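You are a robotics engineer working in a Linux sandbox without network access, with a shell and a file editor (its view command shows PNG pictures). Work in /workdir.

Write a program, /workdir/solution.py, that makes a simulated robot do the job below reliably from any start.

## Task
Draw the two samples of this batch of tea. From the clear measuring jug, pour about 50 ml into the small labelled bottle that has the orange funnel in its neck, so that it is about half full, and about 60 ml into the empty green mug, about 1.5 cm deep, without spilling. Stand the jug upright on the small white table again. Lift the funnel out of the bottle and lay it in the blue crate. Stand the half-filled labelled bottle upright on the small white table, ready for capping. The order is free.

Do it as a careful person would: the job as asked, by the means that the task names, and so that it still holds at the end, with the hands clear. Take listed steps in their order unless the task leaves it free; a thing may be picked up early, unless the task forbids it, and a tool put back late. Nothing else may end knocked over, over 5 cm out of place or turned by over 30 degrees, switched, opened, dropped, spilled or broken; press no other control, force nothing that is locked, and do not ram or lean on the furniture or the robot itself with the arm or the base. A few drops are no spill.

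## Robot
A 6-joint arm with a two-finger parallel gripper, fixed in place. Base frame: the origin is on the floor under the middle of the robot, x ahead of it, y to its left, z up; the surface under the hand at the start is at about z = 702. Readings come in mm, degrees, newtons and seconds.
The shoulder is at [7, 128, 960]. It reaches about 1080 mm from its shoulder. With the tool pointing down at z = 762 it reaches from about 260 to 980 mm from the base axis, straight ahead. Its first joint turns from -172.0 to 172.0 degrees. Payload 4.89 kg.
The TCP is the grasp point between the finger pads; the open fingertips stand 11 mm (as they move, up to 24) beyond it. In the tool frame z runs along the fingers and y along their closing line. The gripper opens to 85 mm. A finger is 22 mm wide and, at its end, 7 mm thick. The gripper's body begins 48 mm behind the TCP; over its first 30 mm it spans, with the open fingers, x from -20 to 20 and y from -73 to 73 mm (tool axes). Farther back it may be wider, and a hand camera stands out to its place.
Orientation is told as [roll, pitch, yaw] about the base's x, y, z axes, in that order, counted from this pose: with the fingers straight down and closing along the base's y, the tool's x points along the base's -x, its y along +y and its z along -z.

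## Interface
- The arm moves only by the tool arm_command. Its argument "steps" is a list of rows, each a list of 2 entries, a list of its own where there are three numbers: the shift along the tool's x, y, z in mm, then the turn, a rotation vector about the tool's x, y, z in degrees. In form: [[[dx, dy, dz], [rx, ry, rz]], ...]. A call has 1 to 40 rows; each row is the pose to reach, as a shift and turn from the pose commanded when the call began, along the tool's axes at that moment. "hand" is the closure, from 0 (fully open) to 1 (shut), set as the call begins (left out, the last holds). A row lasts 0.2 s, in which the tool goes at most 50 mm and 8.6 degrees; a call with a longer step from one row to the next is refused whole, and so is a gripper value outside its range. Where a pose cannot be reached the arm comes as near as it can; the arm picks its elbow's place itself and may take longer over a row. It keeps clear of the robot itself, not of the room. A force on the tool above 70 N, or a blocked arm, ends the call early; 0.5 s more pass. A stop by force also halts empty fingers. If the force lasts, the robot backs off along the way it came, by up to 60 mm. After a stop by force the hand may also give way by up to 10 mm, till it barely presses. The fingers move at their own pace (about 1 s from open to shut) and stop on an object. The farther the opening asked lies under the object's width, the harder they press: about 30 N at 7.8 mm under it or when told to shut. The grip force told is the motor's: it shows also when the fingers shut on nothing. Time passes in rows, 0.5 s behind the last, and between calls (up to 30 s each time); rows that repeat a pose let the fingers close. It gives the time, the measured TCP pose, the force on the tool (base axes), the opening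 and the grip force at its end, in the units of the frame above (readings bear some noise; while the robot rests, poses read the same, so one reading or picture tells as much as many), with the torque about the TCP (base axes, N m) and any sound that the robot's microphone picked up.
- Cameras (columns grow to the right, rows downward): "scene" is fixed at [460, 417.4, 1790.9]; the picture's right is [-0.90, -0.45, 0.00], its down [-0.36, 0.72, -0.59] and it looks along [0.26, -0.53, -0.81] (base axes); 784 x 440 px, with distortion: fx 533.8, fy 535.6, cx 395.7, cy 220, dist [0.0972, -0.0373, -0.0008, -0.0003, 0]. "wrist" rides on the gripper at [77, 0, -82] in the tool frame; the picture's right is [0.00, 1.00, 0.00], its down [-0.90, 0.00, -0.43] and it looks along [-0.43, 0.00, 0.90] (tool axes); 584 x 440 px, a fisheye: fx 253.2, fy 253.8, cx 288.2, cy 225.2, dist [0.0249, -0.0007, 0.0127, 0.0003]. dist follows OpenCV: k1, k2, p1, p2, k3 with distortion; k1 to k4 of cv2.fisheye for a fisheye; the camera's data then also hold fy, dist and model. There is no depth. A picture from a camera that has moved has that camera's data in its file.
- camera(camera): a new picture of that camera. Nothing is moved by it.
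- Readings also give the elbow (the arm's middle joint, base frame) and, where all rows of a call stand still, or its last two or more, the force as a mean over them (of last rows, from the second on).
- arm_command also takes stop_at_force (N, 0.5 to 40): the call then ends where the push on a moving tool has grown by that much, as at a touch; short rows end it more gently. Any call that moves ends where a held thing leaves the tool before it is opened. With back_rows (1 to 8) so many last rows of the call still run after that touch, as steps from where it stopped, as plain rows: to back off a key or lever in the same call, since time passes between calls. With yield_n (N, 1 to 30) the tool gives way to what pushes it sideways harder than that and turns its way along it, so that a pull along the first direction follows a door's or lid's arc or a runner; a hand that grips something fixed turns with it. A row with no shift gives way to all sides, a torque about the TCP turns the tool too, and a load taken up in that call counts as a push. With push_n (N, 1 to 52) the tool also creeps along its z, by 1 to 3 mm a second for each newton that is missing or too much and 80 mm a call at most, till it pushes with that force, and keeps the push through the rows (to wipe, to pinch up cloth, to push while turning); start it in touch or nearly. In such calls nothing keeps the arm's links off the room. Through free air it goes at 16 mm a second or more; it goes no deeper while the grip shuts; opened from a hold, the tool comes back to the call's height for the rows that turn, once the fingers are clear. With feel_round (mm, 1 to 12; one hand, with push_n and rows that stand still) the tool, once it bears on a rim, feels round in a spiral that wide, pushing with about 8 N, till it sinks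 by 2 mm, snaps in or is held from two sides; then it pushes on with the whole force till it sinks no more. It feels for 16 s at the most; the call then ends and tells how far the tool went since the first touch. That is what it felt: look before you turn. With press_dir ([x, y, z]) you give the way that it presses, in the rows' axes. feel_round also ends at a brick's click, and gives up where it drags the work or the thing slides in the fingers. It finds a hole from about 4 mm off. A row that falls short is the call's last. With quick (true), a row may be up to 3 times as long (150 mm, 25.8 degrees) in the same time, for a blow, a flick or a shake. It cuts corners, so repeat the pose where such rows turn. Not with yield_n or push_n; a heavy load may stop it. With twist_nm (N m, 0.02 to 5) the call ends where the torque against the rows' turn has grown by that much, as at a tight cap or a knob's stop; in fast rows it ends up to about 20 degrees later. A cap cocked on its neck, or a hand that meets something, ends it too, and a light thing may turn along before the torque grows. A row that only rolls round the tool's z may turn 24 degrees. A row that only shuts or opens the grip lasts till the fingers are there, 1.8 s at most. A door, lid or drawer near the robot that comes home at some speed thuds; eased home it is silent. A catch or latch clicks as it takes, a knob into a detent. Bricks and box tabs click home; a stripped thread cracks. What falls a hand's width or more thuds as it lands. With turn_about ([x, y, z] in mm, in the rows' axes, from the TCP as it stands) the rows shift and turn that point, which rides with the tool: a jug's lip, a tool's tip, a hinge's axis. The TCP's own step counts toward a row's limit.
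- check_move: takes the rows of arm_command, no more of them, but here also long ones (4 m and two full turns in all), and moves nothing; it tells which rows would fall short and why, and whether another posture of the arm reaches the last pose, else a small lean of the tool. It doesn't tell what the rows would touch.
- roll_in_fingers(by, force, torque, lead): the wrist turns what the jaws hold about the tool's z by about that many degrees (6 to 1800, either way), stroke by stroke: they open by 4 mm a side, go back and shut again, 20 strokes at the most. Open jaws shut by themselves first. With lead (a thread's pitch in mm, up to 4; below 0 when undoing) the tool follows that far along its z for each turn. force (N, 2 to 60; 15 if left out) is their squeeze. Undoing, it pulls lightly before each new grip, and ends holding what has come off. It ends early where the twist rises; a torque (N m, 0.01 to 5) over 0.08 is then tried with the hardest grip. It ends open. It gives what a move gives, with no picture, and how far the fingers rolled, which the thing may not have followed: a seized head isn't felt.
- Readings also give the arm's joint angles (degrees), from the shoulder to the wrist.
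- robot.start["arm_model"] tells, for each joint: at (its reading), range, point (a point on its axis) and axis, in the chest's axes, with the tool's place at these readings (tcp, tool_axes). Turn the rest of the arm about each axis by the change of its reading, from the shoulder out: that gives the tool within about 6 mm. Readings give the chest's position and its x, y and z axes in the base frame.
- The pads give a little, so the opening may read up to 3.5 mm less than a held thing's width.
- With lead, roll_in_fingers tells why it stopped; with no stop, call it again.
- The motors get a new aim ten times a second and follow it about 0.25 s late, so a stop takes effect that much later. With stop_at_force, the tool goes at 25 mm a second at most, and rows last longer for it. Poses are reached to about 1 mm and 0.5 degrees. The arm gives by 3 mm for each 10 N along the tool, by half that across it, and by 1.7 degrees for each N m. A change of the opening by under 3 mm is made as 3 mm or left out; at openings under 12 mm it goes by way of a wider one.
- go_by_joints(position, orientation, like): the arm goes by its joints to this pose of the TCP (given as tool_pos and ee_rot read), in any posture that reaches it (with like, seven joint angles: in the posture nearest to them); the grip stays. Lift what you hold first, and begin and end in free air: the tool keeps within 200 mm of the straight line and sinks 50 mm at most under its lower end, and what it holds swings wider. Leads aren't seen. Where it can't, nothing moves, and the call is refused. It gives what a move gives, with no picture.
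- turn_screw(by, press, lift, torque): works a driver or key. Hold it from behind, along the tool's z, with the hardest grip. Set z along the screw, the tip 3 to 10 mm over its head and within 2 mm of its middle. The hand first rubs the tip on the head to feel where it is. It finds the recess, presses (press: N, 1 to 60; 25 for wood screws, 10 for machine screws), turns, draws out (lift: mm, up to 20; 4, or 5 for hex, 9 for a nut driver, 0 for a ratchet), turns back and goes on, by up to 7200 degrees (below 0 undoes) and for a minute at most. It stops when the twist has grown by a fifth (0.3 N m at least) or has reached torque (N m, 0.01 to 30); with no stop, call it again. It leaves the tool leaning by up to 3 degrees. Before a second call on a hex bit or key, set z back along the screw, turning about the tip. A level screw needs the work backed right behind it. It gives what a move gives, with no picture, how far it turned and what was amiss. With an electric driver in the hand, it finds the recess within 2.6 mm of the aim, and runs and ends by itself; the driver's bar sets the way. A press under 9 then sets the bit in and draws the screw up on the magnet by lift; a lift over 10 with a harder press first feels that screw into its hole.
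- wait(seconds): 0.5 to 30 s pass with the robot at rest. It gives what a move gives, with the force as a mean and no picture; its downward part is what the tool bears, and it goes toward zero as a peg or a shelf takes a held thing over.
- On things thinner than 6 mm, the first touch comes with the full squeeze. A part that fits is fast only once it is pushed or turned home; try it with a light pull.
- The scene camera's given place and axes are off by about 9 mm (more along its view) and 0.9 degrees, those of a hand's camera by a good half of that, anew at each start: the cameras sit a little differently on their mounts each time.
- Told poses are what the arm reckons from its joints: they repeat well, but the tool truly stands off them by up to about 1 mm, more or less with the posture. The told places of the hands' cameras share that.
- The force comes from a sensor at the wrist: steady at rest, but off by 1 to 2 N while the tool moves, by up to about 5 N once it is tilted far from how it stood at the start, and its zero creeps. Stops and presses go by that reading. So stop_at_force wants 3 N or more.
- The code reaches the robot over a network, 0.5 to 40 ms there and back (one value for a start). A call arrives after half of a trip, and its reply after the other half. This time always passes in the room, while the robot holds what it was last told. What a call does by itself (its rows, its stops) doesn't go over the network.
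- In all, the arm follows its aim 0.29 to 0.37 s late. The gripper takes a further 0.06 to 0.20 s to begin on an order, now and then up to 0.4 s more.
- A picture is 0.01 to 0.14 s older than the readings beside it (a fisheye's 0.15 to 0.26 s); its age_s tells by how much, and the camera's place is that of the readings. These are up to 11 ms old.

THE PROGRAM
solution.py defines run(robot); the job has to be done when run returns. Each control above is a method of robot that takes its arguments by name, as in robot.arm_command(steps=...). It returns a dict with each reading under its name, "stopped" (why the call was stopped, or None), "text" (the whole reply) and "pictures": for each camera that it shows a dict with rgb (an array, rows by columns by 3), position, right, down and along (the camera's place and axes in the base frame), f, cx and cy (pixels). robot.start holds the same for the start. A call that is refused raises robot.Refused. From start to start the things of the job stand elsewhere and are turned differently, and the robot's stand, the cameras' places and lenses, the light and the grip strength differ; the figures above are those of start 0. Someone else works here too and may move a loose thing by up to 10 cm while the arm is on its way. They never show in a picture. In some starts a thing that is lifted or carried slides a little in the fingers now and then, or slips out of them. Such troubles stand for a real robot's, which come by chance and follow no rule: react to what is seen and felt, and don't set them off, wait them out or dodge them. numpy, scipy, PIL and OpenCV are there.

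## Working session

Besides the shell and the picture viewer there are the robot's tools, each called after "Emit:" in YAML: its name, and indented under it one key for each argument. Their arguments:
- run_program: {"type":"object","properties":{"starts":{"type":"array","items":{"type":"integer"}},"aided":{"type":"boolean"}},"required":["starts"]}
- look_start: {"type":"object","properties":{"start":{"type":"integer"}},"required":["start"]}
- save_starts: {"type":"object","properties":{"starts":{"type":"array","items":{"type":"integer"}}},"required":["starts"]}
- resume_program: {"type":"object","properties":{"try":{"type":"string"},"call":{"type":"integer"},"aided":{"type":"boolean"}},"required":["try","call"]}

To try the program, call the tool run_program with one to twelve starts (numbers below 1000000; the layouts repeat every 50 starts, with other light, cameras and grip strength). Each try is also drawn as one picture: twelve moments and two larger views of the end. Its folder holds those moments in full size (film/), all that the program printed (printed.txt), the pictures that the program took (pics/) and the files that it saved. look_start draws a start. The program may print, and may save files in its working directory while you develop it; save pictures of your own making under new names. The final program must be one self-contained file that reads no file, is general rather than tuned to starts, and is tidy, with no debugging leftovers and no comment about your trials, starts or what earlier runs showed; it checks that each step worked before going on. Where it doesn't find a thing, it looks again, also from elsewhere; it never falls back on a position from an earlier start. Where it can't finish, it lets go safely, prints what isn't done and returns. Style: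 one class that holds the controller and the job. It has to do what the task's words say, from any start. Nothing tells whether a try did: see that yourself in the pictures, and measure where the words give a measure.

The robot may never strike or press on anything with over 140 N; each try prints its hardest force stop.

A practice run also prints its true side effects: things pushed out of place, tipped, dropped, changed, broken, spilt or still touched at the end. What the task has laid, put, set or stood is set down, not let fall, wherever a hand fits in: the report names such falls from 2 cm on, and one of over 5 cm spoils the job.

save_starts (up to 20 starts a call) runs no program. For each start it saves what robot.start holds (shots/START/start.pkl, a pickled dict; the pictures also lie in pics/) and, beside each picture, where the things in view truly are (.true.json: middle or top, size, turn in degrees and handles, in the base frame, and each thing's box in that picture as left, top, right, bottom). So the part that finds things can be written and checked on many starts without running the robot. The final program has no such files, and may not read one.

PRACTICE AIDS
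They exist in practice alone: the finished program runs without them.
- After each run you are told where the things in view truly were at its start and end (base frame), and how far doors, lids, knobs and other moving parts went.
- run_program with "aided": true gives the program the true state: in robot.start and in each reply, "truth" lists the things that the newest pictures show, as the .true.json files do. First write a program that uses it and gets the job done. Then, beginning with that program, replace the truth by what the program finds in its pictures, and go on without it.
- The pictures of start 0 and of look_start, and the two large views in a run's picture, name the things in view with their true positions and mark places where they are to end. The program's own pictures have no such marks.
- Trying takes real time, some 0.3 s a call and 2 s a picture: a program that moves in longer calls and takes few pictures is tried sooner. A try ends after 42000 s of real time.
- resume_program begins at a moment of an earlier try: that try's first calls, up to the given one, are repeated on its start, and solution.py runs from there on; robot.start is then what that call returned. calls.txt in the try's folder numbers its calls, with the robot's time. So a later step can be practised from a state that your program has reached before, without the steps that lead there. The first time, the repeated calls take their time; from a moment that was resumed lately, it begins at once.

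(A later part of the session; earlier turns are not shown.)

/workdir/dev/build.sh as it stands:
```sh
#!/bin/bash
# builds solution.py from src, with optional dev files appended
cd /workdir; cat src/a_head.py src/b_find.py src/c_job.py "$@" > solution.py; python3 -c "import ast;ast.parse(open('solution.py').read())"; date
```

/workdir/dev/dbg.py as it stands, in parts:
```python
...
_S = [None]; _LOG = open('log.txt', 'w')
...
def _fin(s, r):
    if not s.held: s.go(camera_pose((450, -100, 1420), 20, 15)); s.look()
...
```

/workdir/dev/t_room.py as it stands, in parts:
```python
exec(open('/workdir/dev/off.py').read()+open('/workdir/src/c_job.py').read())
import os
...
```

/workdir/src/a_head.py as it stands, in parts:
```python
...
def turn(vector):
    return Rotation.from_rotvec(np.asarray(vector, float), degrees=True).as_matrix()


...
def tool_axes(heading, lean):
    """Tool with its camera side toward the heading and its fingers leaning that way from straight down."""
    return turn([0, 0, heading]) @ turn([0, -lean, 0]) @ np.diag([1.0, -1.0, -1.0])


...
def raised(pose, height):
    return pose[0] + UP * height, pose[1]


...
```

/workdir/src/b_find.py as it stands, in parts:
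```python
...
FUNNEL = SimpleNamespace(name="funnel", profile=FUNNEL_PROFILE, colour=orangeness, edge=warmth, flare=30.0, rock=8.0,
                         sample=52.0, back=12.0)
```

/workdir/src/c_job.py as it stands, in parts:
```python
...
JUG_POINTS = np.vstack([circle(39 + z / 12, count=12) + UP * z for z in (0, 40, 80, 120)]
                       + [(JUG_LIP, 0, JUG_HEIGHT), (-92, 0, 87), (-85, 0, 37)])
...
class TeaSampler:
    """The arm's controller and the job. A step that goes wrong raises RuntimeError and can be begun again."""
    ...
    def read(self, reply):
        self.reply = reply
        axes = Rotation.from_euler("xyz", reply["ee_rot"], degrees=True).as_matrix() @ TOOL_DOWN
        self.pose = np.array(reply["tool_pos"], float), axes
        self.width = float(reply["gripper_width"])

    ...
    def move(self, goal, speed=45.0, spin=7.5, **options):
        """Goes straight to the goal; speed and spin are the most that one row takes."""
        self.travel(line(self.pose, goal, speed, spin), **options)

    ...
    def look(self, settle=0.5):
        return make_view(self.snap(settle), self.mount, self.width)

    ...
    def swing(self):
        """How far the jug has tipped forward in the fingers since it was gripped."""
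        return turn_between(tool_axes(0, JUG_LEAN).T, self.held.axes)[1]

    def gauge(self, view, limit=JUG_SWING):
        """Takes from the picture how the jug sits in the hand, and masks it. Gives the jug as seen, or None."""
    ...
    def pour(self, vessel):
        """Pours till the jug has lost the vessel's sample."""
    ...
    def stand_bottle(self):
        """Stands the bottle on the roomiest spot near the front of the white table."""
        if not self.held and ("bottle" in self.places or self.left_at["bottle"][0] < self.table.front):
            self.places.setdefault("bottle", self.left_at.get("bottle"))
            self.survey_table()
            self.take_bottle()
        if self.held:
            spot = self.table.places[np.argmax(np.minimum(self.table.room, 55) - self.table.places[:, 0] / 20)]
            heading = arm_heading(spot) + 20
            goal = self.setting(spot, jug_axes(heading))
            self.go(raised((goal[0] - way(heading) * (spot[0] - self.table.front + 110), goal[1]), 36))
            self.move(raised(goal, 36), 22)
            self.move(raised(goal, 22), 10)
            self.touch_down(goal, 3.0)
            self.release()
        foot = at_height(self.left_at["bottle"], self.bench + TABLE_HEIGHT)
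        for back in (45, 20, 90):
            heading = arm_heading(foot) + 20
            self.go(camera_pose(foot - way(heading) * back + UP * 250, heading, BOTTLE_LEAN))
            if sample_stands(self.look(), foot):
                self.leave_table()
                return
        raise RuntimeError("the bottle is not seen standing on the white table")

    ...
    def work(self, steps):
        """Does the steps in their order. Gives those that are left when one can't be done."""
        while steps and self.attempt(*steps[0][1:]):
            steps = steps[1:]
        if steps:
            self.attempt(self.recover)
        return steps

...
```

```bash
cd /workdir && awk '$2>157 && $2<167' runs/025_start24/calls.txt; cat > dev/x_swing.py <<'EOF'

# dev: resume of 025_start24 just after the swing
def run(robot):
    s = TeaSampler(robot); _S[0] = s
    s.mount = np.array([-2.8, 3.3, -2.9, .4, .5, -.6])
    s.places = {'mug': np.array([633., 65, 797]), 'funnel': np.array([572., -50, 853])}
    s.crate = SimpleNamespace(middle=np.array([405., -270, 787]), heading=117.)
    s.table = SimpleNamespace(front=810., outline=np.array([[810, -290], [810, 190], [1090, 190], [1090, -290.]]))
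    s.jug = SimpleNamespace(foot=np.array([924., 134.4, 949]), heading=9.8)
    R = turn([0, -10, 0]); T = tool_axes(0, 35)
    s.held = SimpleNamespace(name='jug', width=22.3, points=JUG_POINTS, foot=R @ (np.array([64.5, 0, -95]) @ T), axes=R @ T.T)
    print('swing', s.swing())
    s.aims = {'funnel': 246.3}; s.volume = 253.9
    first = [1]
    def step():
        if first: first.pop(); s.gauge(s.look())
        s.pour(FUNNEL)
    print(s.work([('a', step), ('b', s.put_jug_back), ('c', s.clear_funnel), ('d', s.stand_bottle)]))
    _fin(s, None)
EOF
dev/build.sh dev/dbg.py dev/x_swing.py
```

```text
97 158.1 s arm_command
98 158.1 s check_move
99 161.2 s arm_command
100 162.9 s wait
101 162.9 s camera
102 165.5 s arm_command
103 166.4 s arm_command
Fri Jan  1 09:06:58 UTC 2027
```

Emit:
resume_program:
  try: "025_start24"
  call: 101

```text
start 24: the program ran to its end; ended at 337 s after 113 calls; force stops 0; side effects: none; picture: runs/026_start24/film.png
truly, at the start (base frame, mm): measuring jug middle [907.0, 131.0, 1009.0], turned 10.0 degrees; labelled sample bottle middle [570.0, -50.0, 756.0], turned -90.0 degrees; tasting mug middle [616.0, 79.0, 749.0], turned 134.0 degrees; white lap table top [965.0, -50.0, 949.0], turned -90.0 degrees; small orange funnel middle [570.0, -50.0, 815.0], turned -90.0 degrees; crate top [403.0, -271.0, 714.0], turned -62.0 degrees
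truly, at the end (base frame, mm): measuring jug middle [913.0, 131.0, 1009.0], turned 10.0 degrees; labelled sample bottle middle [858.0, -227.0, 1003.0], turned -140.0 degrees; tasting mug middle [616.0, 79.0, 749.0], turned 134.0 degrees; white lap table top [965.0, -50.0, 949.0], turned -90.0 degrees; small orange funnel middle [374.0, -299.0, 735.0], turned -29.0 degrees; crate top [403.0, -271.0, 714.0], turned -62.0 degrees
truly, parts that move: left table leg turns from 0 (shut) to 99 (open) degrees: -0 at the start, -0 to -0 on the way, -0 at the end
swing 10.0
Trouble: the jug has swung in the fingers.
Poured 54 ml into the funnel.
[]
```

```bash
cd /workdir && cut -c1-150 runs/026_start24/log.txt
```

```text
164.0   held [  6.1   0.5 -26.8] [-0.3 19.6  0. ] None
164.0 recover [448.2  58.5 979.3] 22.3 None
179.2 down jug [857.7 121.9] 5.7 w 22.3
192.3 jug [927.4 133.3 949. ] 11.8
200.2 jug [927.2 133.1 949. ] 11.7
211.0 take jug 22.3 23.4
217.8   held [-1.1  1.   6.3] [-0.1 -0.8 -0. ] 247.4
223.2   held [ 1.5 -0.3 -3.3] [-0.1  2.   0. ] 244.6
223.2   look ['funnel', 'tea']
227.7   look ['mug', 'tea']
227.7 sight funnel 244.3 [632.   63.5] [569.1 -53. ]
241.1 down jug [865.2 119.3] 6.9 w 22.3
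259.9   rim funnel [ 3.5 -2. ] 100
263.9 take funnel 72.9 8.5
266.5   lay 119.8 11.6
274.1   crate [ 405. -270.] 117.0
274.1   lay 119.8 11.6
281.4 down funnel [ 395.3 -274.4] 0.7 w 72.5
289.1   loose [ 384.9 -285. ] 234 93.6
301.4   bottle sight_bottle [572.3 -49.9 702. ]
304.9   bottle take_bottle [570.8 -49.9 702. ]
309.9 take bottle 37.5 13.9
320.4   off [-0.4 -0.2  5.4] 0.6 None ['move', 'stand_bottle', 'attempt']
322.8 down bottle [ 858.3 -226.7] 27.3 w 37.3
330.9   stands True
```

```bash
cd /workdir && python3 - <<'EOF'
c=open('src/c_job.py').read()
a='''goal[1]), 36))
            self.move(raised(goal, 36), 22)
            self.move(raised(goal, 22), 10)
'''
assert c.count(a)==1
c=c.replace(a,'''goal[1]), 42))
            self.move(raised(goal, 42), 22)
''')
open('src/c_job.py','w').write(c)
EOF
dev/build.sh dev/dbg.py
```

```text
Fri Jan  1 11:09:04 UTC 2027
```

Emit:
run_program:
  starts: [2,9,17,25,27,31,32,34,35,37,38,39]

```text
start 2: the program ran to its end; ended at 231 s after 136 calls; force stops 0; side effects: none; picture: runs/027_start2/film.png
truly, at the start (base frame, mm): measuring jug middle [907.0, 131.0, 1009.0], turned 10.0 degrees; labelled sample bottle middle [570.0, -50.0, 756.0], turned -90.0 degrees; tasting mug middle [306.0, 158.0, 749.0], turned 54.0 degrees; white lap table top [965.0, -50.0, 949.0], turned -90.0 degrees; small orange funnel middle [570.0, -50.0, 815.0], turned -90.0 degrees; crate top [368.0, -170.0, 714.0], turned 70.0 degrees
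truly, at the end (base frame, mm): measuring jug middle [909.0, 131.0, 1009.0], turned 10.0 degrees; labelled sample bottle middle [858.0, -237.0, 1003.0], turned -136.0 degrees; tasting mug middle [306.0, 158.0, 749.0], turned 54.0 degrees; white lap table top [965.0, -50.0, 949.0], turned -90.0 degrees; small orange funnel middle [336.0, -137.0, 735.0], turned -133.0 degrees; crate top [368.0, -170.0, 714.0], turned 70.0 degrees
truly, parts that move: phone side button slides from 0 (shut) to 1 (open) mm: -0 at the start, -0 to -0 on the way, -0 at the end; right table leg turns from 0 (shut) to 99 (open) degrees: -0 at the start, -0 to -0 on the way, -0 at the end
Poured 57 ml into the mug.
Poured 56 ml into the funnel.
The job is done.

start 9: the program ran to its end; ended at 227 s after 142 calls; force stops 0; side effects: none; picture: runs/027_start9/film.png
truly, at the start (base frame, mm): measuring jug middle [907.0, 131.0, 1009.0], turned 10.0 degrees; labelled sample bottle middle [570.0, -50.0, 756.0], turned -90.0 degrees; tasting mug middle [465.0, 150.0, 749.0], turned -29.0 degrees; white lap table top [965.0, -50.0, 949.0], turned -90.0 degrees; small orange funnel middle [570.0, -50.0, 815.0], turned -90.0 degrees; crate top [391.0, -375.0, 714.0], turned -69.0 degrees; open tea bottle middle [892.0, 45.0, 1003.0], turned -20.0 degrees; open tea bottle middle [890.0, -55.0, 1003.0], turned 50.0 degrees
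truly, at the end (base frame, mm): measuring jug middle [909.0, 132.0, 1009.0], turned 10.0 degrees; labelled sample bottle middle [857.0, -234.0, 1003.0], turned -136.0 degrees; tasting mug middle [465.0, 150.0, 749.0], turned -29.0 degrees; white lap table top [965.0, -50.0, 949.0], turned -90.0 degrees; small orange funnel middle [361.0, -408.0, 735.0], turned -30.0 degrees; crate top [391.0, -375.0, 714.0], turned -69.0 degrees
truly, parts that move: right table leg turns from 0 (shut) to 99 (open) degrees: -0 at the start, -0 to -0 on the way, -0 at the end; left table leg turns from 0 (shut) to 99 (open) degrees: -0 at the start, -0 to -0 on the way, -0 at the end
Poured 63 ml into the mug.
Poured 54 ml into the funnel.
The job is done.

start 17: the program ran to its end; ended at 293 s after 178 calls; force stops 0; side effects: none; picture: runs/027_start17/film.png
truly, at the start (base frame, mm): measuring jug middle [874.0, 146.0, 1009.0], turned 179.0 degrees; labelled sample bottle middle [570.0, -50.0, 756.0], turned -90.0 degrees; tasting mug middle [342.0, -18.0, 749.0], turned -108.0 degrees; white lap table top [965.0, -50.0, 949.0], turned -90.0 degrees; small orange funnel middle [570.0, -50.0, 815.0], turned -90.0 degrees; crate top [515.0, -359.0, 714.0], turned 7.0 degrees
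truly, at the end (base frame, mm): measuring jug middle [867.0, 138.0, 1009.0], turned 19.0 degrees; labelled sample bottle middle [854.0, -230.0, 1003.0], turned -139.0 degrees; tasting mug middle [342.0, -18.0, 749.0], turned -108.0 degrees; white lap table top [965.0, -50.0, 949.0], turned -90.0 degrees; small orange funnel middle [485.0, -328.0, 735.0], turned -137.0 degrees
truly, parts that move: right table leg turns from 0 (shut) to 99 (open) degrees: -0 at the start, -0 to -0 on the way, -0 at the end
Poured 60 ml into the mug.
Poured 53 ml into the funnel.
The job is done.

start 25: the program ran to its end; ended at 300 s after 185 calls; force stops 0; side effects: none; picture: runs/027_start25/film.png
truly, at the start (base frame, mm): measuring jug middle [909.0, 132.0, 1009.0], turned -179.0 degrees; labelled sample bottle middle [570.0, -50.0, 756.0], turned -90.0 degrees; tasting mug middle [478.0, 154.0, 749.0], turned 64.0 degrees; white lap table top [965.0, -50.0, 949.0], turned -90.0 degrees; small orange funnel middle [570.0, -50.0, 815.0], turned -90.0 degrees; crate top [384.0, -206.0, 714.0], turned -99.0 degrees; open tea bottle middle [890.0, -55.0, 1003.0], turned 50.0 degrees
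truly, at the end (base frame, mm): measuring jug middle [874.0, 123.0, 1009.0], turned 18.0 degrees; labelled sample bottle middle [859.0, -242.0, 1003.0], turned -136.0 degrees; tasting mug middle [478.0, 154.0, 749.0], turned 64.0 degrees; white lap table top [965.0, -50.0, 949.0], turned -90.0 degrees; small orange funnel middle [354.0, -173.0, 735.0], turned -121.0 degrees; crate top [384.0, -206.0, 714.0], turned -99.0 degrees
truly, parts that move: right table leg turns from 0 (shut) to 99 (open) degrees: -0 at the start, -0 to -0 on the way, -0 at the end
Poured 64 ml into the mug.
Poured 52 ml into the funnel.
The job is done.

start 27: the program ran to its end; ended at 226 s after 138 calls; force stops 0; side effects: none; picture: runs/027_start27/film.png
truly, at the start (base frame, mm): measuring jug middle [907.0, 131.0, 1009.0], turned 10.0 degrees; labelled sample bottle middle [570.0, -50.0, 756.0], turned -90.0 degrees; tasting mug middle [421.0, -38.0, 749.0], turned 171.0 degrees; white lap table top [965.0, -50.0, 949.0], turned -90.0 degrees; small orange funnel middle [570.0, -50.0, 815.0], turned -90.0 degrees; crate top [428.0, -396.0, 714.0], turned 139.0 degrees; open tea bottle middle [892.0, 45.0, 1003.0], turned -20.0 degrees; open tea bottle middle [890.0, -55.0, 1003.0], turned 50.0 degrees; open tea bottle middle [974.0, 42.0, 1003.0], turned -90.0 degrees; white screw cap middle [942.0, -136.0, 956.0], turned -90.0 degrees; white screw cap middle [927.0, -170.0, 956.0], turned 120.0 degrees; white lap table middle [956.0, -51.0, 932.0], turned -90.0 degrees; white screw cap middle [1026.0, 22.0, 1053.0], turned -43.0 degrees; white screw cap middle [1025.0, -69.0, 1053.0], turned 51.0 degrees; white screw cap middle [927.0,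 -209.0, 956.0], turned -30.0 degrees; white screw cap middle [1025.0, 75.0, 1053.0], turned -90.0 degrees
truly, at the end (base frame, mm): measuring jug middle [909.0, 132.0, 1009.0], turned 10.0 degrees; labelled sample bottle middle [856.0, -235.0, 1003.0], turned -105.0 degrees; tasting mug middle [421.0, -38.0, 749.0], turned 171.0 degrees; white lap table top [965.0, -50.0, 949.0], turned -90.0 degrees; small orange funnel middle [463.0, -379.0, 735.0], turned 116.0 degrees; crate top [428.0, -396.0, 714.0], turned 139.0 degrees
truly, parts that move: right table leg turns from 0 (shut) to 99 (open) degrees: -0 at the start, -0 to -0 on the way, -0 at the end; left table leg turns from 0 (shut) to 99 (open) degrees: -0 at the start, -0 to -0 on the way, -0 at the end
Poured 62 ml into the mug.
Poured 54 ml into the funnel.
The job is done.

start 31: the program ran to its end; ended at 219 s after 132 calls; force stops 0; side effects: none; picture: runs/027_start31/film.png
truly, at the start (base frame, mm): measuring jug middle [907.0, 81.0, 1009.0], turned 10.0 degrees; labelled sample bottle middle [570.0, -100.0, 756.0], turned -90.0 degrees; tasting mug middle [619.0, 32.0, 749.0], turned 171.0 degrees; white lap table top [965.0, -100.0, 949.0], turned -90.0 degrees; small orange funnel middle [570.0, -100.0, 815.0], turned -90.0 degrees; crate top [424.0, -560.0, 714.0], turned -92.0 degrees
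truly, at the end (base frame, mm): measuring jug middle [909.0, 82.0, 1009.0], turned 10.0 degrees; labelled sample bottle middle [859.0, -285.0, 1003.0], turned -133.0 degrees; tasting mug middle [619.0, 32.0, 749.0], turned 171.0 degrees; white lap table top [965.0, -100.0, 949.0], turned -90.0 degrees; small orange funnel middle [391.0, -585.0, 735.0], turned -48.0 degrees; crate top [424.0, -560.0, 714.0], turned -92.0 degrees
truly, parts that move: right table leg turns from 0 (shut) to 99 (open) degrees: -0 at the start, -0 to -0 on the way, -0 at the end
Poured 61 ml into the mug.
Poured 55 ml into the funnel.
The job is done.

start 32: the program ran to its end; ended at 226 s after 142 calls; force stops 0; side effects: none; picture: runs/027_start32/film.png
truly, at the start (base frame, mm): measuring jug middle [907.0, 131.0, 1009.0], turned 10.0 degrees; labelled sample bottle middle [570.0, -50.0, 756.0], turned -90.0 degrees; tasting mug middle [367.0, 120.0, 749.0], turned 81.0 degrees; white lap table top [965.0, -50.0, 949.0], turned -90.0 degrees; small orange funnel middle [570.0, -50.0, 815.0], turned -90.0 degrees; crate top [297.0, -325.0, 714.0], turned 91.0 degrees
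truly, at the end (base frame, mm): measuring jug middle [909.0, 132.0, 1009.0], turned 10.0 degrees; labelled sample bottle middle [854.0, -225.0, 1003.0], turned -135.0 degrees; tasting mug middle [367.0, 120.0, 749.0], turned 81.0 degrees; white lap table top [965.0, -50.0, 949.0], turned -90.0 degrees; small orange funnel middle [261.0, -300.0, 735.0], turned -107.0 degrees; crate top [297.0, -325.0, 714.0], turned 91.0 degrees
truly, parts that move: left table leg turns from 0 (shut) to 99 (open) degrees: -0 at the start, -0 to -0 on the way, -0 at the end
Poured 62 ml into the mug.
Poured 55 ml into the funnel.
The job is done.

start 34: the program ran to its end; ended at 251 s after 151 calls; force stops 0; side effects: none; picture: runs/027_start34/film.png
truly, at the start (base frame, mm): measuring jug middle [907.0, 181.0, 1009.0], turned 10.0 degrees; labelled sample bottle middle [570.0, 0.0, 756.0], turned -90.0 degrees; tasting mug middle [620.0, 147.0, 749.0], turned -141.0 degrees; white lap table top [965.0, 0.0, 949.0], turned -90.0 degrees; small orange funnel middle [570.0, 0.0, 815.0], turned -90.0 degrees; crate top [408.0, -340.0, 714.0], turned -53.0 degrees
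truly, at the end (base frame, mm): measuring jug middle [909.0, 182.0, 1009.0], turned 11.0 degrees; labelled sample bottle middle [859.0, -189.0, 1003.0], turned -138.0 degrees; tasting mug middle [620.0, 147.0, 749.0], turned -141.0 degrees; white lap table top [965.0, 0.0, 949.0], turned -90.0 degrees; small orange funnel middle [384.0, -372.0, 735.0], turned -14.0 degrees; crate top [408.0, -340.0, 714.0], turned -53.0 degrees
truly, parts that move: phone side button slides from 0 (shut) to 1 (open) mm: -0 at the start, -0 to -0 on the way, -0 at the end; right table leg turns from 0 (shut) to 99 (open) degrees: -0 at the start, -0 to -0 on the way, -0 at the end
Poured 65 ml into the mug.
Poured 49 ml into the funnel.
Trouble: the jug bears too early to be level.
The job is done.

start 35: the program ran to its end; ended at 239 s after 142 calls; force stops 0; side effects: none; picture: runs/027_start35/film.png
truly, at the start (base frame, mm): measuring jug middle [907.0, 131.0, 1009.0], turned 10.0 degrees; labelled sample bottle middle [570.0, -50.0, 756.0], turned -90.0 degrees; tasting mug middle [381.0, 171.0, 749.0], turned -1.0 degrees; white lap table top [965.0, -50.0, 949.0], turned -90.0 degrees; small orange funnel middle [570.0, -50.0, 815.0], turned -90.0 degrees; crate top [294.0, -349.0, 714.0], turned 141.0 degrees; open tea bottle middle [892.0, 45.0, 1003.0], turned -20.0 degrees
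truly, at the end (base frame, mm): measuring jug middle [909.0, 132.0, 1009.0], turned 10.0 degrees; labelled sample bottle middle [857.0, -239.0, 1003.0], turned -139.0 degrees; tasting mug middle [381.0, 171.0, 749.0], turned -1.0 degrees; white lap table top [965.0, -50.0, 949.0], turned -90.0 degrees; small orange funnel middle [264.0, -371.0, 735.0], turned -59.0 degrees; crate top [294.0, -349.0, 714.0], turned 141.0 degrees
truly, parts that move: phone side button slides from 0 (shut) to 1 (open) mm: -0 at the start, -0 to -0 on the way, -0 at the end; left stock cupboard door turns from 0 (shut) to 108 (open) degrees: 0 at the start, 0 to 0 on the way, 0 at the end; right table leg turns from 0 (shut) to 99 (open) degrees: -0 at the start, -0 to -0 on the way, -0 at the end
Poured 63 ml into the mug.
Poured 51 ml into the funnel.
The job is done.

start 37: the program ran to its end; ended at 225 s after 141 calls; force stops 0; side effects: none; picture: runs/027_start37/film.png
truly, at the start (base frame, mm): measuring jug middle [907.0, 131.0, 1009.0], turned 10.0 degrees; labelled sample bottle middle [570.0, -50.0, 756.0], turned -90.0 degrees; tasting mug middle [527.0, 66.0, 749.0], turned -99.0 degrees; white lap table top [965.0, -50.0, 949.0], turned -90.0 degrees; small orange funnel middle [570.0, -50.0, 815.0], turned -90.0 degrees; crate top [578.0, -430.0, 714.0], turned 70.0 degrees
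truly, at the end (base frame, mm): measuring jug middle [908.0, 132.0, 1009.0], turned 9.0 degrees; labelled sample bottle middle [859.0, -238.0, 1003.0], turned -150.0 degrees; tasting mug middle [527.0, 66.0, 749.0], turned -99.0 degrees; white lap table top [965.0, -50.0, 949.0], turned -90.0 degrees; small orange funnel middle [544.0, -399.0, 735.0], turned -132.0 degrees; crate top [578.0, -430.0, 714.0], turned 70.0 degrees
truly, parts that move: right table leg turns from 0 (shut) to 99 (open) degrees: -0 at the start, -0 to -0 on the way, -0 at the end
Poured 63 ml into the mug.
Poured 55 ml into the funnel.
The job is done.

start 38: the program ran to its end; ended at 226 s after 136 calls; force stops 0; side effects: none; picture: runs/027_start38/film.png
truly, at the start (base frame, mm): measuring jug middle [907.0, 131.0, 1009.0], turned 10.0 degrees; labelled sample bottle middle [570.0, -50.0, 756.0], turned -90.0 degrees; tasting mug middle [703.0, 143.0, 749.0], turned 112.0 degrees; white lap table top [965.0, -50.0, 949.0], turned -90.0 degrees; small orange funnel middle [570.0, -50.0, 815.0], turned -90.0 degrees; crate top [528.0, -395.0, 714.0], turned -112.0 degrees
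truly, at the end (base frame, mm): measuring jug middle [908.0, 131.0, 1009.0], turned 10.0 degrees; labelled sample bottle middle [858.0, -235.0, 1003.0], turned -135.0 degrees; tasting mug middle [703.0, 143.0, 749.0], turned 112.0 degrees; white lap table top [965.0, -50.0, 949.0], turned -90.0 degrees; small orange funnel middle [493.0, -365.0, 735.0], turned -130.0 degrees; crate top [528.0, -395.0, 714.0], turned -112.0 degrees
truly, parts that move: left table leg turns from 0 (shut) to 99 (open) degrees: -0 at the start, -0 to -0 on the way, -0 at the end; right table leg turns from 0 (shut) to 99 (open) degrees: -0 at the start, -0 to -0 on the way, -0 at the end
Poured 62 ml into the mug.
Poured 55 ml into the funnel.
The job is done.

start 39: the program ran to its end; ended at 244 s after 151 calls; force stops 0; side effects: none; picture: runs/027_start39/film.png
truly, at the start (base frame, mm): measuring jug middle [907.0, 81.0, 1009.0], turned 10.0 degrees; labelled sample bottle middle [570.0, -100.0, 756.0], turned -90.0 degrees; tasting mug middle [507.0, 123.0, 749.0], turned 62.0 degrees; white lap table top [965.0, -100.0, 949.0], turned -90.0 degrees; small orange funnel middle [570.0, -100.0, 815.0], turned -90.0 degrees; crate top [422.0, -375.0, 714.0], turned 5.0 degrees
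truly, at the end (base frame, mm): measuring jug middle [909.0, 81.0, 1009.0], turned 10.0 degrees; labelled sample bottle middle [853.0, -272.0, 1003.0], turned -135.0 degrees; tasting mug middle [507.0, 123.0, 749.0], turned 62.0 degrees; white lap table top [965.0, -100.0, 949.0], turned -90.0 degrees; small orange funnel middle [395.0, -341.0, 735.0], turned -135.0 degrees; crate top [422.0, -375.0, 714.0], turned 5.0 degrees
truly, parts that move: right table leg turns from 0 (shut) to 99 (open) degrees: -0 at the start, -0 to -0 on the way, -0 at the end
Poured 65 ml into the mug.
Poured 50 ml into the funnel.
The job is done.
```

```bash
cd /workdir; for s in 2 9 17 25 27 31 32 34 35 37 38 39; do f=runs/027_start$s/log.txt; echo "$s F=$(grep 'take jug' $f | head -1 | awk '{print $5}') looks=$(grep -c ' look ' $f) heads=$(grep ' pour ' $f | awk '{printf "%s/%s ",$4,$6}') rims=$(grep ' rim ' $f | awk '{printf "%s ",$NF}') sl=$(grep '  held \[' $f | sed 's/.*\] \[//; s/\].*//' | awk '$2>2{printf "%s ",$2}') down=$(grep ' down ' $f | awk '{printf "%s ",$(NF-2)}') lay=$(grep ' lay ' $f | tail -1 | awk '{print $3,$4}') off=$(grep -c ' off ' $f) bot=$(grep -c '  bottle ' $f) st=$(grep -c stands $f)"; done; sed -n '/pour funnel/,/take funnel/p' runs/027_start34/log.txt | cut -c1-140; grep -h " off " runs/027*/log.txt | cut -c1-140
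```

```text
2 F=32.2 looks=6 heads=True/137.7 True/84.3  rims=100 100 100  sl= down=2.6 1.2 0.1  lay=60.1 12.8 off=0 bot=2 st=1
9 F=20.6 looks=7 heads=True/58.8 True/34.4  rims=100 100 100  sl= down=0.3 -0.5 0.1  lay=120.0 12.8 off=0 bot=2 st=1
17 F=32.4 looks=7 heads=True/77.2 True/34.3  rims=100 100 100  sl=4.3 4.9 3.6 3.6  down=-0.4 -0.4 -0.3  lay=120.2 11.3 off=0 bot=2 st=1
25 F=31.0 looks=6 heads=True/56.0 True/94.4  rims=100 100 100  sl= down=2.9 2.0 -0.1  lay=60.2 11.0 off=0 bot=2 st=1
27 F=25.4 looks=6 heads=True/38.5 True/64.3  rims=100 100 100  sl=3.3 2.6  down=2.2 2.1 0.0  lay=-119.9 10.5 off=0 bot=2 st=1
31 F=36.2 looks=5 heads=True/114.5 True/29.0  rims=100 100 100  sl= down=1.7 3.2 0.4  lay=120.2 10.7 off=0 bot=2 st=1
32 F=28.3 looks=7 heads=True/79.2 True/34.6  rims=100 100 95  sl= down=1.5 2.8 -0.2  lay=59.7 10.3 off=0 bot=2 st=1
34 F=34.7 looks=6 heads=True/27.5 True/39.9  rims=100 100 100  sl=3.5 5. 4.4  down=2.0 2.1 2.6  lay=120.1 13.8 off=0 bot=2 st=1
35 F=32.7 looks=5 heads=True/91.9 True/34.5  rims=100 100 100  sl=5.2 5.1 3.3  down=2.9 5.4 0.3  lay=59.9 11.9 off=0 bot=2 st=1
37 F=25.1 looks=7 heads=True/38.9 True/34.3  rims=100 100 100  sl= down=1.6 -0.2 0.4  lay=59.5 12.8 off=0 bot=2 st=1
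38 F=37.6 looks=6 heads=True/74.4 True/34.3  rims=100 100 100  sl= down=0.8 -0.8 -0.2  lay=60.0 12.8 off=0 bot=2 st=1
39 F=30.6 looks=8 heads=True/51.6 True/29.0  rims=100 100 100  sl=4.1 3. 4.3  down=1.9 3.2 -0.1  lay=120.3 10.6 off=0 bot=2 st=1
108.5 pour funnel True head 39.9 amount 52.0 lag -1.4
113.3   look ['funnel', 'mug', 'tea']
113.3 sight funnel 255.8 [634.7 158.5] [572.4   1. ]
127.2 recover [ 856.4  170.7 1056.1] 22.4 stopped in row 14: the force on the tool changed by as much as was asked; the commanded pose now l
134.3   held [ 1.3 -0.2 -6.5] [0.1 4.4 0. ] 257.2
143.8 down jug [857.2 172.2] 2.0 w 22.4
157.0 jug [925.3 184.2 949. ] 10.6
168.6   rim funnel [1.8 1. ] 100
172.9 take funnel 71.2 10.5
```

```bash
cd /workdir && ls && cat dev/build.sh && wc -l src/*.py
```

```text
dev
pics
runs
shots
solution.py
src
start0
#!/bin/bash
# builds solution.py from src, with optional dev files appended
cd /workdir; cat src/a_head.py src/b_find.py src/c_job.py "$@" > solution.py; python3 -c "import ast;ast.parse(open('solution.py').read())"; date
  375 src/a_head.py
  249 src/b_find.py
  735 src/c_job.py
 1359 total
```

```bash
cd /workdir && cat src/a_head.py
```

```text
"""Draws two samples of tea from a measuring jug, clears the funnel away and stands the bottle ready for capping.

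Lengths are in mm, angles in degrees, volumes in ml. A pose is a pair (position, axes) in the base frame.
"""
import re
from types import SimpleNamespace

import cv2
import numpy as np
from scipy.ndimage import map_coordinates
from scipy.optimize import least_squares
from scipy.spatial.transform import Rotation

UP = np.array([0.0, 0.0, 1.0])
TOOL_DOWN = np.diag([-1.0, 1.0, -1.0])
CAMERA = np.array([77.0, 0.0, -82.0])                  # the wrist camera in the tool frame
FIRST_JOINT, WRIST_OFFSET = np.array([60.0, 0.0, 0.0]), 133.0

# Sizes of the things; heights count from a thing's own foot, profiles are (radius, height).
BENCH_Z = 702.0
TABLE_HEIGHT = 247.0                                   # the small white table
JUG_HEIGHT, JUG_RIM, JUG_LIP = 120.0, 49.0, 56.0
JUG_BORE, JUG_TAPER, JUG_FLOOR = 37.0, 0.078, 2.0
JUG_FRONT = np.array([(56, 120), (46.5, 95), (38.5, 0), (-38.5, 0)], float)
JUG_HANDLE = np.array([(57, 111), (63, 111), (69, 111), (75, 110), (80, 107), (83, 104), (85, 101), (87, 97),
                       (88, 93), (88, 89)], float)
JUG_GRIP = np.array([-63.0, 0.0, 97.0])                # the TCP's place on the handle
MUG_PROFILE = np.array([(39, 95), (62, 85), (71, 77), (77, 62)], float)
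FUNNEL_PROFILE = np.array([(39.5, 151)], float)        # as it sits in the bottle
FUNNEL_RIM, FUNNEL_LENGTH, FUNNEL_LYING = 37.5, 74.0, 66.0
FUNNEL_SHAPE = np.array([(5, 0), (8, 32), (37.5, 70), (38.5, 74)])
BOTTLE_PROFILE = np.array([(19.5, 2), (19.5, 21), (19.5, 40), (19.5, 59), (19.5, 80), (11.5, 108)])
CRATE_HEIGHT, CRATE_FLOOR, CRATE_WALL, CRATE_HALF = 85.0, 12.0, 19.0, np.array([135.0, 100.0])


# ---------------------------------------------------------------- geometry

def turn(vector):
    return Rotation.from_rotvec(np.asarray(vector, float), degrees=True).as_matrix()


def turn_between(a, b):
    """Rotation vector, in the axes a, that takes a to b."""
    return Rotation.from_matrix(a.T @ b).as_rotvec(degrees=True)


def way(heading):
    a = np.radians(heading)
    return np.stack([np.cos(a), np.sin(a), np.zeros_like(a)], -1)


def bearing(vector):
    return float(np.degrees(np.arctan2(vector[1], vector[0])))


def wrap(angle):
    return (angle + 180.0) % 360.0 - 180.0


def at_height(point, z):
    return np.array([point[0], point[1], z], float)


def apart(a, b):
    return float(np.hypot(a[0] - b[0], a[1] - b[1]))


def circle(radius, first=0.0, last=360.0, count=72):
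    return radius * way(np.linspace(first, last, count, endpoint=False))


def tool_axes(heading, lean):
    """Tool with its camera side toward the heading and its fingers leaning that way from straight down."""
    return turn([0, 0, heading]) @ turn([0, -lean, 0]) @ np.diag([1.0, -1.0, -1.0])


def jug_axes(heading, tilt=0.0):
    """Jug with its spout (its x) toward the heading, tipped forward."""
    return turn([0, 0, heading]) @ turn([0, tilt, 0])


def camera_pose(position, heading, lean):
    """The tool's pose that puts the wrist camera there."""
    axes = tool_axes(heading, lean)
    return np.asarray(position, float) - axes @ CAMERA, axes


def drawn_back(pose, distance):
    return pose[0] - pose[1][:, 2] * distance, pose[1]


def raised(pose, height):
    return pose[0] + UP * height, pose[1]


def arm_heading(position):
    """Heading of the arm's plane at this place. The last joint cannot turn the camera side through it."""
    return bearing(position - FIRST_JOINT) - np.degrees(np.arcsin(min(WRIST_OFFSET / apart(position, FIRST_JOINT), 1)))


def tool_heading(pose):
    """Heading of the tool's camera side, counted so that a turn between two such headings suits the last joint."""
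    dead = arm_heading(pose[0])
    return dead + (bearing(pose[1][:, 1]) + 90 - dead) % 360


def between(start, goal, shares):
    """Poses on the straight way from start to goal."""
    first, last = tool_heading(start), tool_heading(goal)
    rest = turn([0, 0, -first]) @ start[1]
    bend = turn_between(rest, turn([0, 0, -last]) @ goal[1])
    return [(start[0] + (goal[0] - start[0]) * s, turn([0, 0, first + (last - first) * s]) @ rest @ turn(bend * s))
            for s in shares]


def eased(rows):
    """Shares of a move that starts and ends gently and whose longest step is 1 / rows."""
    count = int(np.ceil(rows))
    slope = min(count, 4)
    steps = np.convolve(np.ones(count), np.ones(slope))
    return np.cumsum(steps) / steps.sum()


def line(start, goal, speed, spin):
    """The rows of an eased, straight move whose steps keep to that shift and turn."""
    quarters = between(start, goal, np.linspace(0, 1, 5))
    angle = sum(np.linalg.norm(turn_between(a[1], b[1])) for a, b in zip(quarters, quarters[1:]))
    return between(start, goal, eased(max(np.linalg.norm(goal[0] - start[0]) / speed, angle / spin, 1)))


def closure(opening):
    return float(np.clip(1 - opening / 85.0, 0, 1))


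def level_volume(depth):
    def cube(z):
        return (JUG_BORE + JUG_TAPER * z) ** 3
    return np.pi * (cube(depth) - cube(JUG_FLOOR)) / (3 * JUG_TAPER) / 1000


def brim_tilt(volume):
    """Tilt at which that much tea just reaches the lip."""
    tilts = np.arange(5.0, 89.0, 0.5)
    z = np.arange(JUG_FLOOR + 0.25, JUG_HEIGHT, 0.5)
    r = JUG_BORE + JUG_TAPER * z
    c = np.clip(((z - JUG_HEIGHT) / np.tan(np.radians(tilts))[:, None] + JUG_LIP - 1) / r, -1, 1)
    held = (r * r * (np.arccos(c) - c * np.sqrt(1 - c * c))).sum(1) * 0.5 / 1000
    return float(np.interp(-volume, -held, tilts))


def pour_tilt(volume, amount):
    """Tilt at which a brisk pour gives that amount: 7.1 ml a degree past the brim, later from a full jug."""
    return brim_tilt(volume) + 1.0 + amount / 7.1 + max(volume - 300, 0) / 75


def lip_height(profile, tilt, back, margin=4.0):
    """Lowest height of the lip, so far back from a vessel's middle, at which the tipped jug clears that vessel."""
    outline = np.vstack([np.linspace(a, b, 40) for a, b in zip(JUG_FRONT, JUG_FRONT[1:])]) - JUG_FRONT[0]
    x, _, z = (np.insert(outline, 1, 0, axis=1) @ jug_axes(0, tilt).T).T
    top = np.interp(back - x - margin, *profile.T, right=0.0)
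    return float((top + margin - z).max())


# ---------------------------------------------------------------- pictures

def make_view(picture, mount, opening=85.0):
    """A fisheye picture with its camera. mount corrects the told camera place; clear masks the lens's edge and hand."""
    u, _, v = np.linalg.svd(np.column_stack([picture["right"], picture["down"], picture["along"]]))
    axes = u @ v
    row, column = np.ogrid[:picture["rgb"].shape[0], :picture["rgb"].shape[1]]
    across, down = np.abs(column - picture["cx"]), row - picture["cy"]
    finger = across - 2.0 * opening / 2
    hand = ((down > 25) & (finger > -22) & (finger < 55)) | ((down > 72) & (finger > -22)) | (down > 145)
    return SimpleNamespace(
        rgb=picture["rgb"], origin=np.asarray(picture["position"], float) + axes @ mount[:3],
        axes=axes @ turn(mount[3:6]), focal=np.array([picture["f"], picture["fy"]]),
        middle=np.array([picture["cx"], picture["cy"]]), dist=np.asarray(picture["dist"], float)[:4],
        clear=((np.hypot(across, down) < 275) & (row > 2) & ~hand).astype(np.uint8))


def project(view, points):
    q = (np.asarray(points, float) - view.origin) @ view.axes
    r = np.hypot(q[..., 0], q[..., 1]) + 1e-9
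    t = np.arctan2(r, q[..., 2])
    k, s = view.dist, np.minimum(t, 1.3) ** 2
    t = t * (1 + s * (k[0] + s * (k[1] + s * (k[2] + s * k[3]))))
    return q[..., :2] * (t / r)[..., None] * view.focal + view.middle


def onto_height(view, pixels, z):
    """Where the rays through these pixels meet a level plane."""
    flat = (np.asarray(pixels, float).reshape(-1, 1, 2) - view.middle) / view.focal
    flat = cv2.fisheye.undistortPoints(flat, np.eye(3), view.dist).reshape(-1, 2)
    rays = np.column_stack([flat, np.ones(len(flat))]) @ view.axes.T
    return view.origin + rays * ((z - view.origin[2]) / rays[:, 2])[:, None]


def in_sight(view, pixels):
    return map_coordinates(view.clear, [pixels[..., 1], pixels[..., 0]], order=0) > 0


def hide(view, points):
    """Masks what lies behind the convex body with these corners."""
    cv2.fillConvexPoly(view.clear, cv2.convexHull(project(view, points).round().astype(np.int32)), 0)


def plan_view(view, image, z, centre, half, step):
    """The image laid flat on a level plane: flat[row, column] shows grid[row, column] where seen[row, column]."""
    xs, ys = (np.arange(c - h, c + h, step) for c, h in zip(centre[:2], np.broadcast_to(half, 2)))
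    grid = np.stack([*np.meshgrid(xs, ys), np.full((len(ys), len(xs)), z)], -1)
    pixels = project(view, grid).astype(np.float32)
    return cv2.remap(image, pixels[..., 0], pixels[..., 1], cv2.INTER_LINEAR), grid, in_sight(view, pixels)


def smooth(image, sigma=0.8):
    return cv2.GaussianBlur(image.astype(np.float32), (0, 0), sigma)


def sample(image, pixels):
    return map_coordinates(image, [pixels[..., 1], pixels[..., 0]], order=1, mode="nearest")


def ramp(value, low, high):
    return np.clip((value - low) / (high - low), 0, 1)


def colours(view):
    return np.moveaxis(smooth(view.rgb), 2, 0)


def paleness(view):
    return smooth(view.rgb.min(2), 0.7)


def lightness(view):
    return np.log(paleness(view) + 15)


def whiteness(view):
    low, high = paleness(view), smooth(view.rgb.max(2), 0.7)
    return low / (high + 10) + 0.5 * np.log(low + 15)


def warmth(view):
    r, _, b = colours(view)
    return r - b


def orangeness(view):
    r, g, b = colours(view)
    hue = (g - b) / np.maximum(r - b, 1)
    return ramp((r - b) / (r + 10), 0.35, 0.6) * ramp(hue, 0.08, 0.2) * ramp(-hue, -0.8, -0.62) * ramp(r, 25, 50)


def blueness(view):
    r, g, b = colours(view)
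    return ramp((b - r) / (b + 8), 0.28, 0.42) * ramp((b - g) / (b + 8), 0.12, 0.25)


def redness(view):
    r, g, _ = colours(view)
    return ramp((r - g) / (r + 10), 0.08, 0.3)


def tint(view):
    """The faint blue of clear plastic."""
    r, g, b = colours(view)
    blue = (b - (r + g) / 2) / (b + 20)
    return np.where(blue > 0.25, -0.1, blue).astype(np.float32)


def outward(pixels):
    """Unit normals of a convex curve."""
    along = np.gradient(pixels, axis=0)
    normals = np.column_stack([along[:, 1], -along[:, 0]]) / np.linalg.norm(along, axis=1)[:, None]
    return normals * np.sign(((pixels - pixels.mean(0)) * normals).sum())


def nearest_edges(image, pixels, normals, reach):
    """The steepest fall of the image along each normal: its pixel and its strength."""
    offsets = np.arange(-reach - 1, reach + 1.01, 0.5)
    profile = sample(image, pixels[:, None] + normals[:, None] * offsets[None, :, None])
    fall = profile[:, :-3] - profile[:, 3:]
    i, rows = np.clip(fall.argmax(1), 1, fall.shape[1] - 2), np.arange(len(fall))
    a, b, c = fall[rows, i - 1], fall[rows, i], fall[rows, i + 1]
    shift = offsets[i] + 0.75 + 0.5 * np.clip(0.5 * (a - c) / np.minimum(a - 2 * b + c, -1e-6), -1, 1)
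    return pixels + normals * shift[:, None], b


def fit_curve(view, image, curve, guess, reaches, stiffness=0.0, usable=None):
    """Moves curve(x) onto the edge where the image falls outward. Gives x and the share of the seen curve that fits."""
    x = guess = np.asarray(guess, float)
    share = 0.0
    for reach in reaches:
        pixels = project(view, curve(x))
        normals = outward(pixels)
        edges, strength = nearest_edges(image, pixels, normals, reach)
        seen = in_sight(view, pixels) if usable is None else usable(curve(x))
        if seen.sum() < 12:
            return x, 0.0
        weight = seen * np.sqrt(np.clip(strength / max(np.percentile(strength[seen], 60), 8.0), 0, 1))

        def miss(y):
            return ((project(view, curve(y)) - edges) * normals).sum(1)

        x = least_squares(lambda y: np.r_[miss(y) * weight, (y - guess) * stiffness], x,
                          loss="cauchy", f_scale=max(0.4, reach / 5), max_nfev=15).x
        share = float(((np.abs(miss(x)) < 0.7) & (weight > 0.45))[seen].mean())
    return x, share


def find_discs(view, image, z, radius, centre, half, count=1):
    """Level discs at height z that stand out of the image nearly all round, as (contrast, middle), best first."""
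    step = 3.0
    flat, grid, seen = plan_view(view, image, z, centre, np.add(half, radius + 9), step)
    flat, seen = smooth(flat, 0.6), seen.astype(np.float32)

    def shifted(source, offset):
        move = np.array([[1, 0, -offset[0] / step], [0, 1, -offset[1] / step]])
        return cv2.warpAffine(source, move, source.shape[::-1])

    contrast = [(shifted(flat, d * (radius - 3)) - shifted(flat, d * (radius + 6))) * shifted(seen, d * (radius + 6))
                for d in circle(1.0, count=20)]
    score = np.sort(contrast, axis=0)[6] * 0.75 + np.clip(contrast, -0.5, 0.5).mean(0) * 0.25
    found = []
    for _ in range(count):
        row, column = np.unravel_index(score.argmax(), score.shape)
        found.append((float(score[row, column]), grid[row, column]))
        cv2.circle(score, (int(column), int(row)), int(radius / step), 0, -1)
    return found


def cloth_matches(views, z, slack):
    """Pixels that show the same bit of the cloth's pattern, for each pair of views."""
    step, patch = 2.0, 22
    edge, flats = patch + slack, []
    for view in views:
        flat, grid, seen = plan_view(view, view.rgb, z, (500, -80), (400, 560), step)
        plain = plan_view(view, blueness(view) + orangeness(view), z, (500, -80), (400, 560), step)[0] > 0.7
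        flats.append((smooth(flat, 0.7) - smooth(flat, 8), seen & (smooth(plain, 3) < 0.5)))
    for i, j in zip(*np.triu_indices(len(views), 1)):
        both = cv2.erode((flats[i][1] & flats[j][1]).astype(np.uint8), np.ones((2 * patch, 2 * patch)))
        pairs = []
        for r, c in np.argwhere(both[edge:-edge:24, edge:-edge:24]) * 24 + edge:
            score = cv2.matchTemplate(flats[j][0][r - edge:r + edge + 1, c - edge:c + edge + 1],
                                      flats[i][0][r - patch:r + patch + 1, c - patch:c + patch + 1],
                                      cv2.TM_CCOEFF_NORMED)
            _, best, _, (u, v) = cv2.minMaxLoc(score)
            if best > 0.6 and min(u, v) > 0 and max(u, v) < 2 * slack:
                fine = [0.5 * (a - b) / (a - 2 * best + b - 1e-9)
                        for a, b in (score[v, [u - 1, u + 1]], score[[v - 1, v + 1], u])]
                pairs.append([grid[r, c], grid[r, c] + step * np.r_[np.add(fine, (u, v)) - slack, 0]])
        if pairs:
            yield i, j, project(views[i], np.array(pairs)[:, 0]), project(views[j], np.array(pairs)[:, 1])


def calibrate(pictures):
    """The wrist camera's true mount and the bench's height, from the cloth as several pictures show it."""
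    x = np.zeros(7)
    for slack, scale in ((22, 1.5), (5, 0.6)):
        views = [make_view(p, x) for p in pictures]
        matches = list(cloth_matches(views, BENCH_Z + x[6], slack))
        if sum(len(m[2]) for m in matches) < 40:
            return None
        told = [make_view(p, np.zeros(6)) for p in pictures]

        def miss(y):
            for view, given in zip(views, told):
                view.origin, view.axes = given.origin + given.axes @ y[:3], given.axes @ turn(y[3:6])
            z = BENCH_Z + y[6]
            gaps = [(onto_height(views[i], a, z) - onto_height(views[j], b, z))[:, :2].ravel() for i, j, a, b in matches]
            return np.concatenate(gaps + [y * [0.1, 0.1, 0.1, 0.5, 0.5, 0.5, 10.0]])

        x = least_squares(miss, x, loss="soft_l1", f_scale=scale, x_scale=[5, 5, 5, 0.5, 0.5, 0.5, 1]).x
    return x[:6], BENCH_Z + x[6]
```

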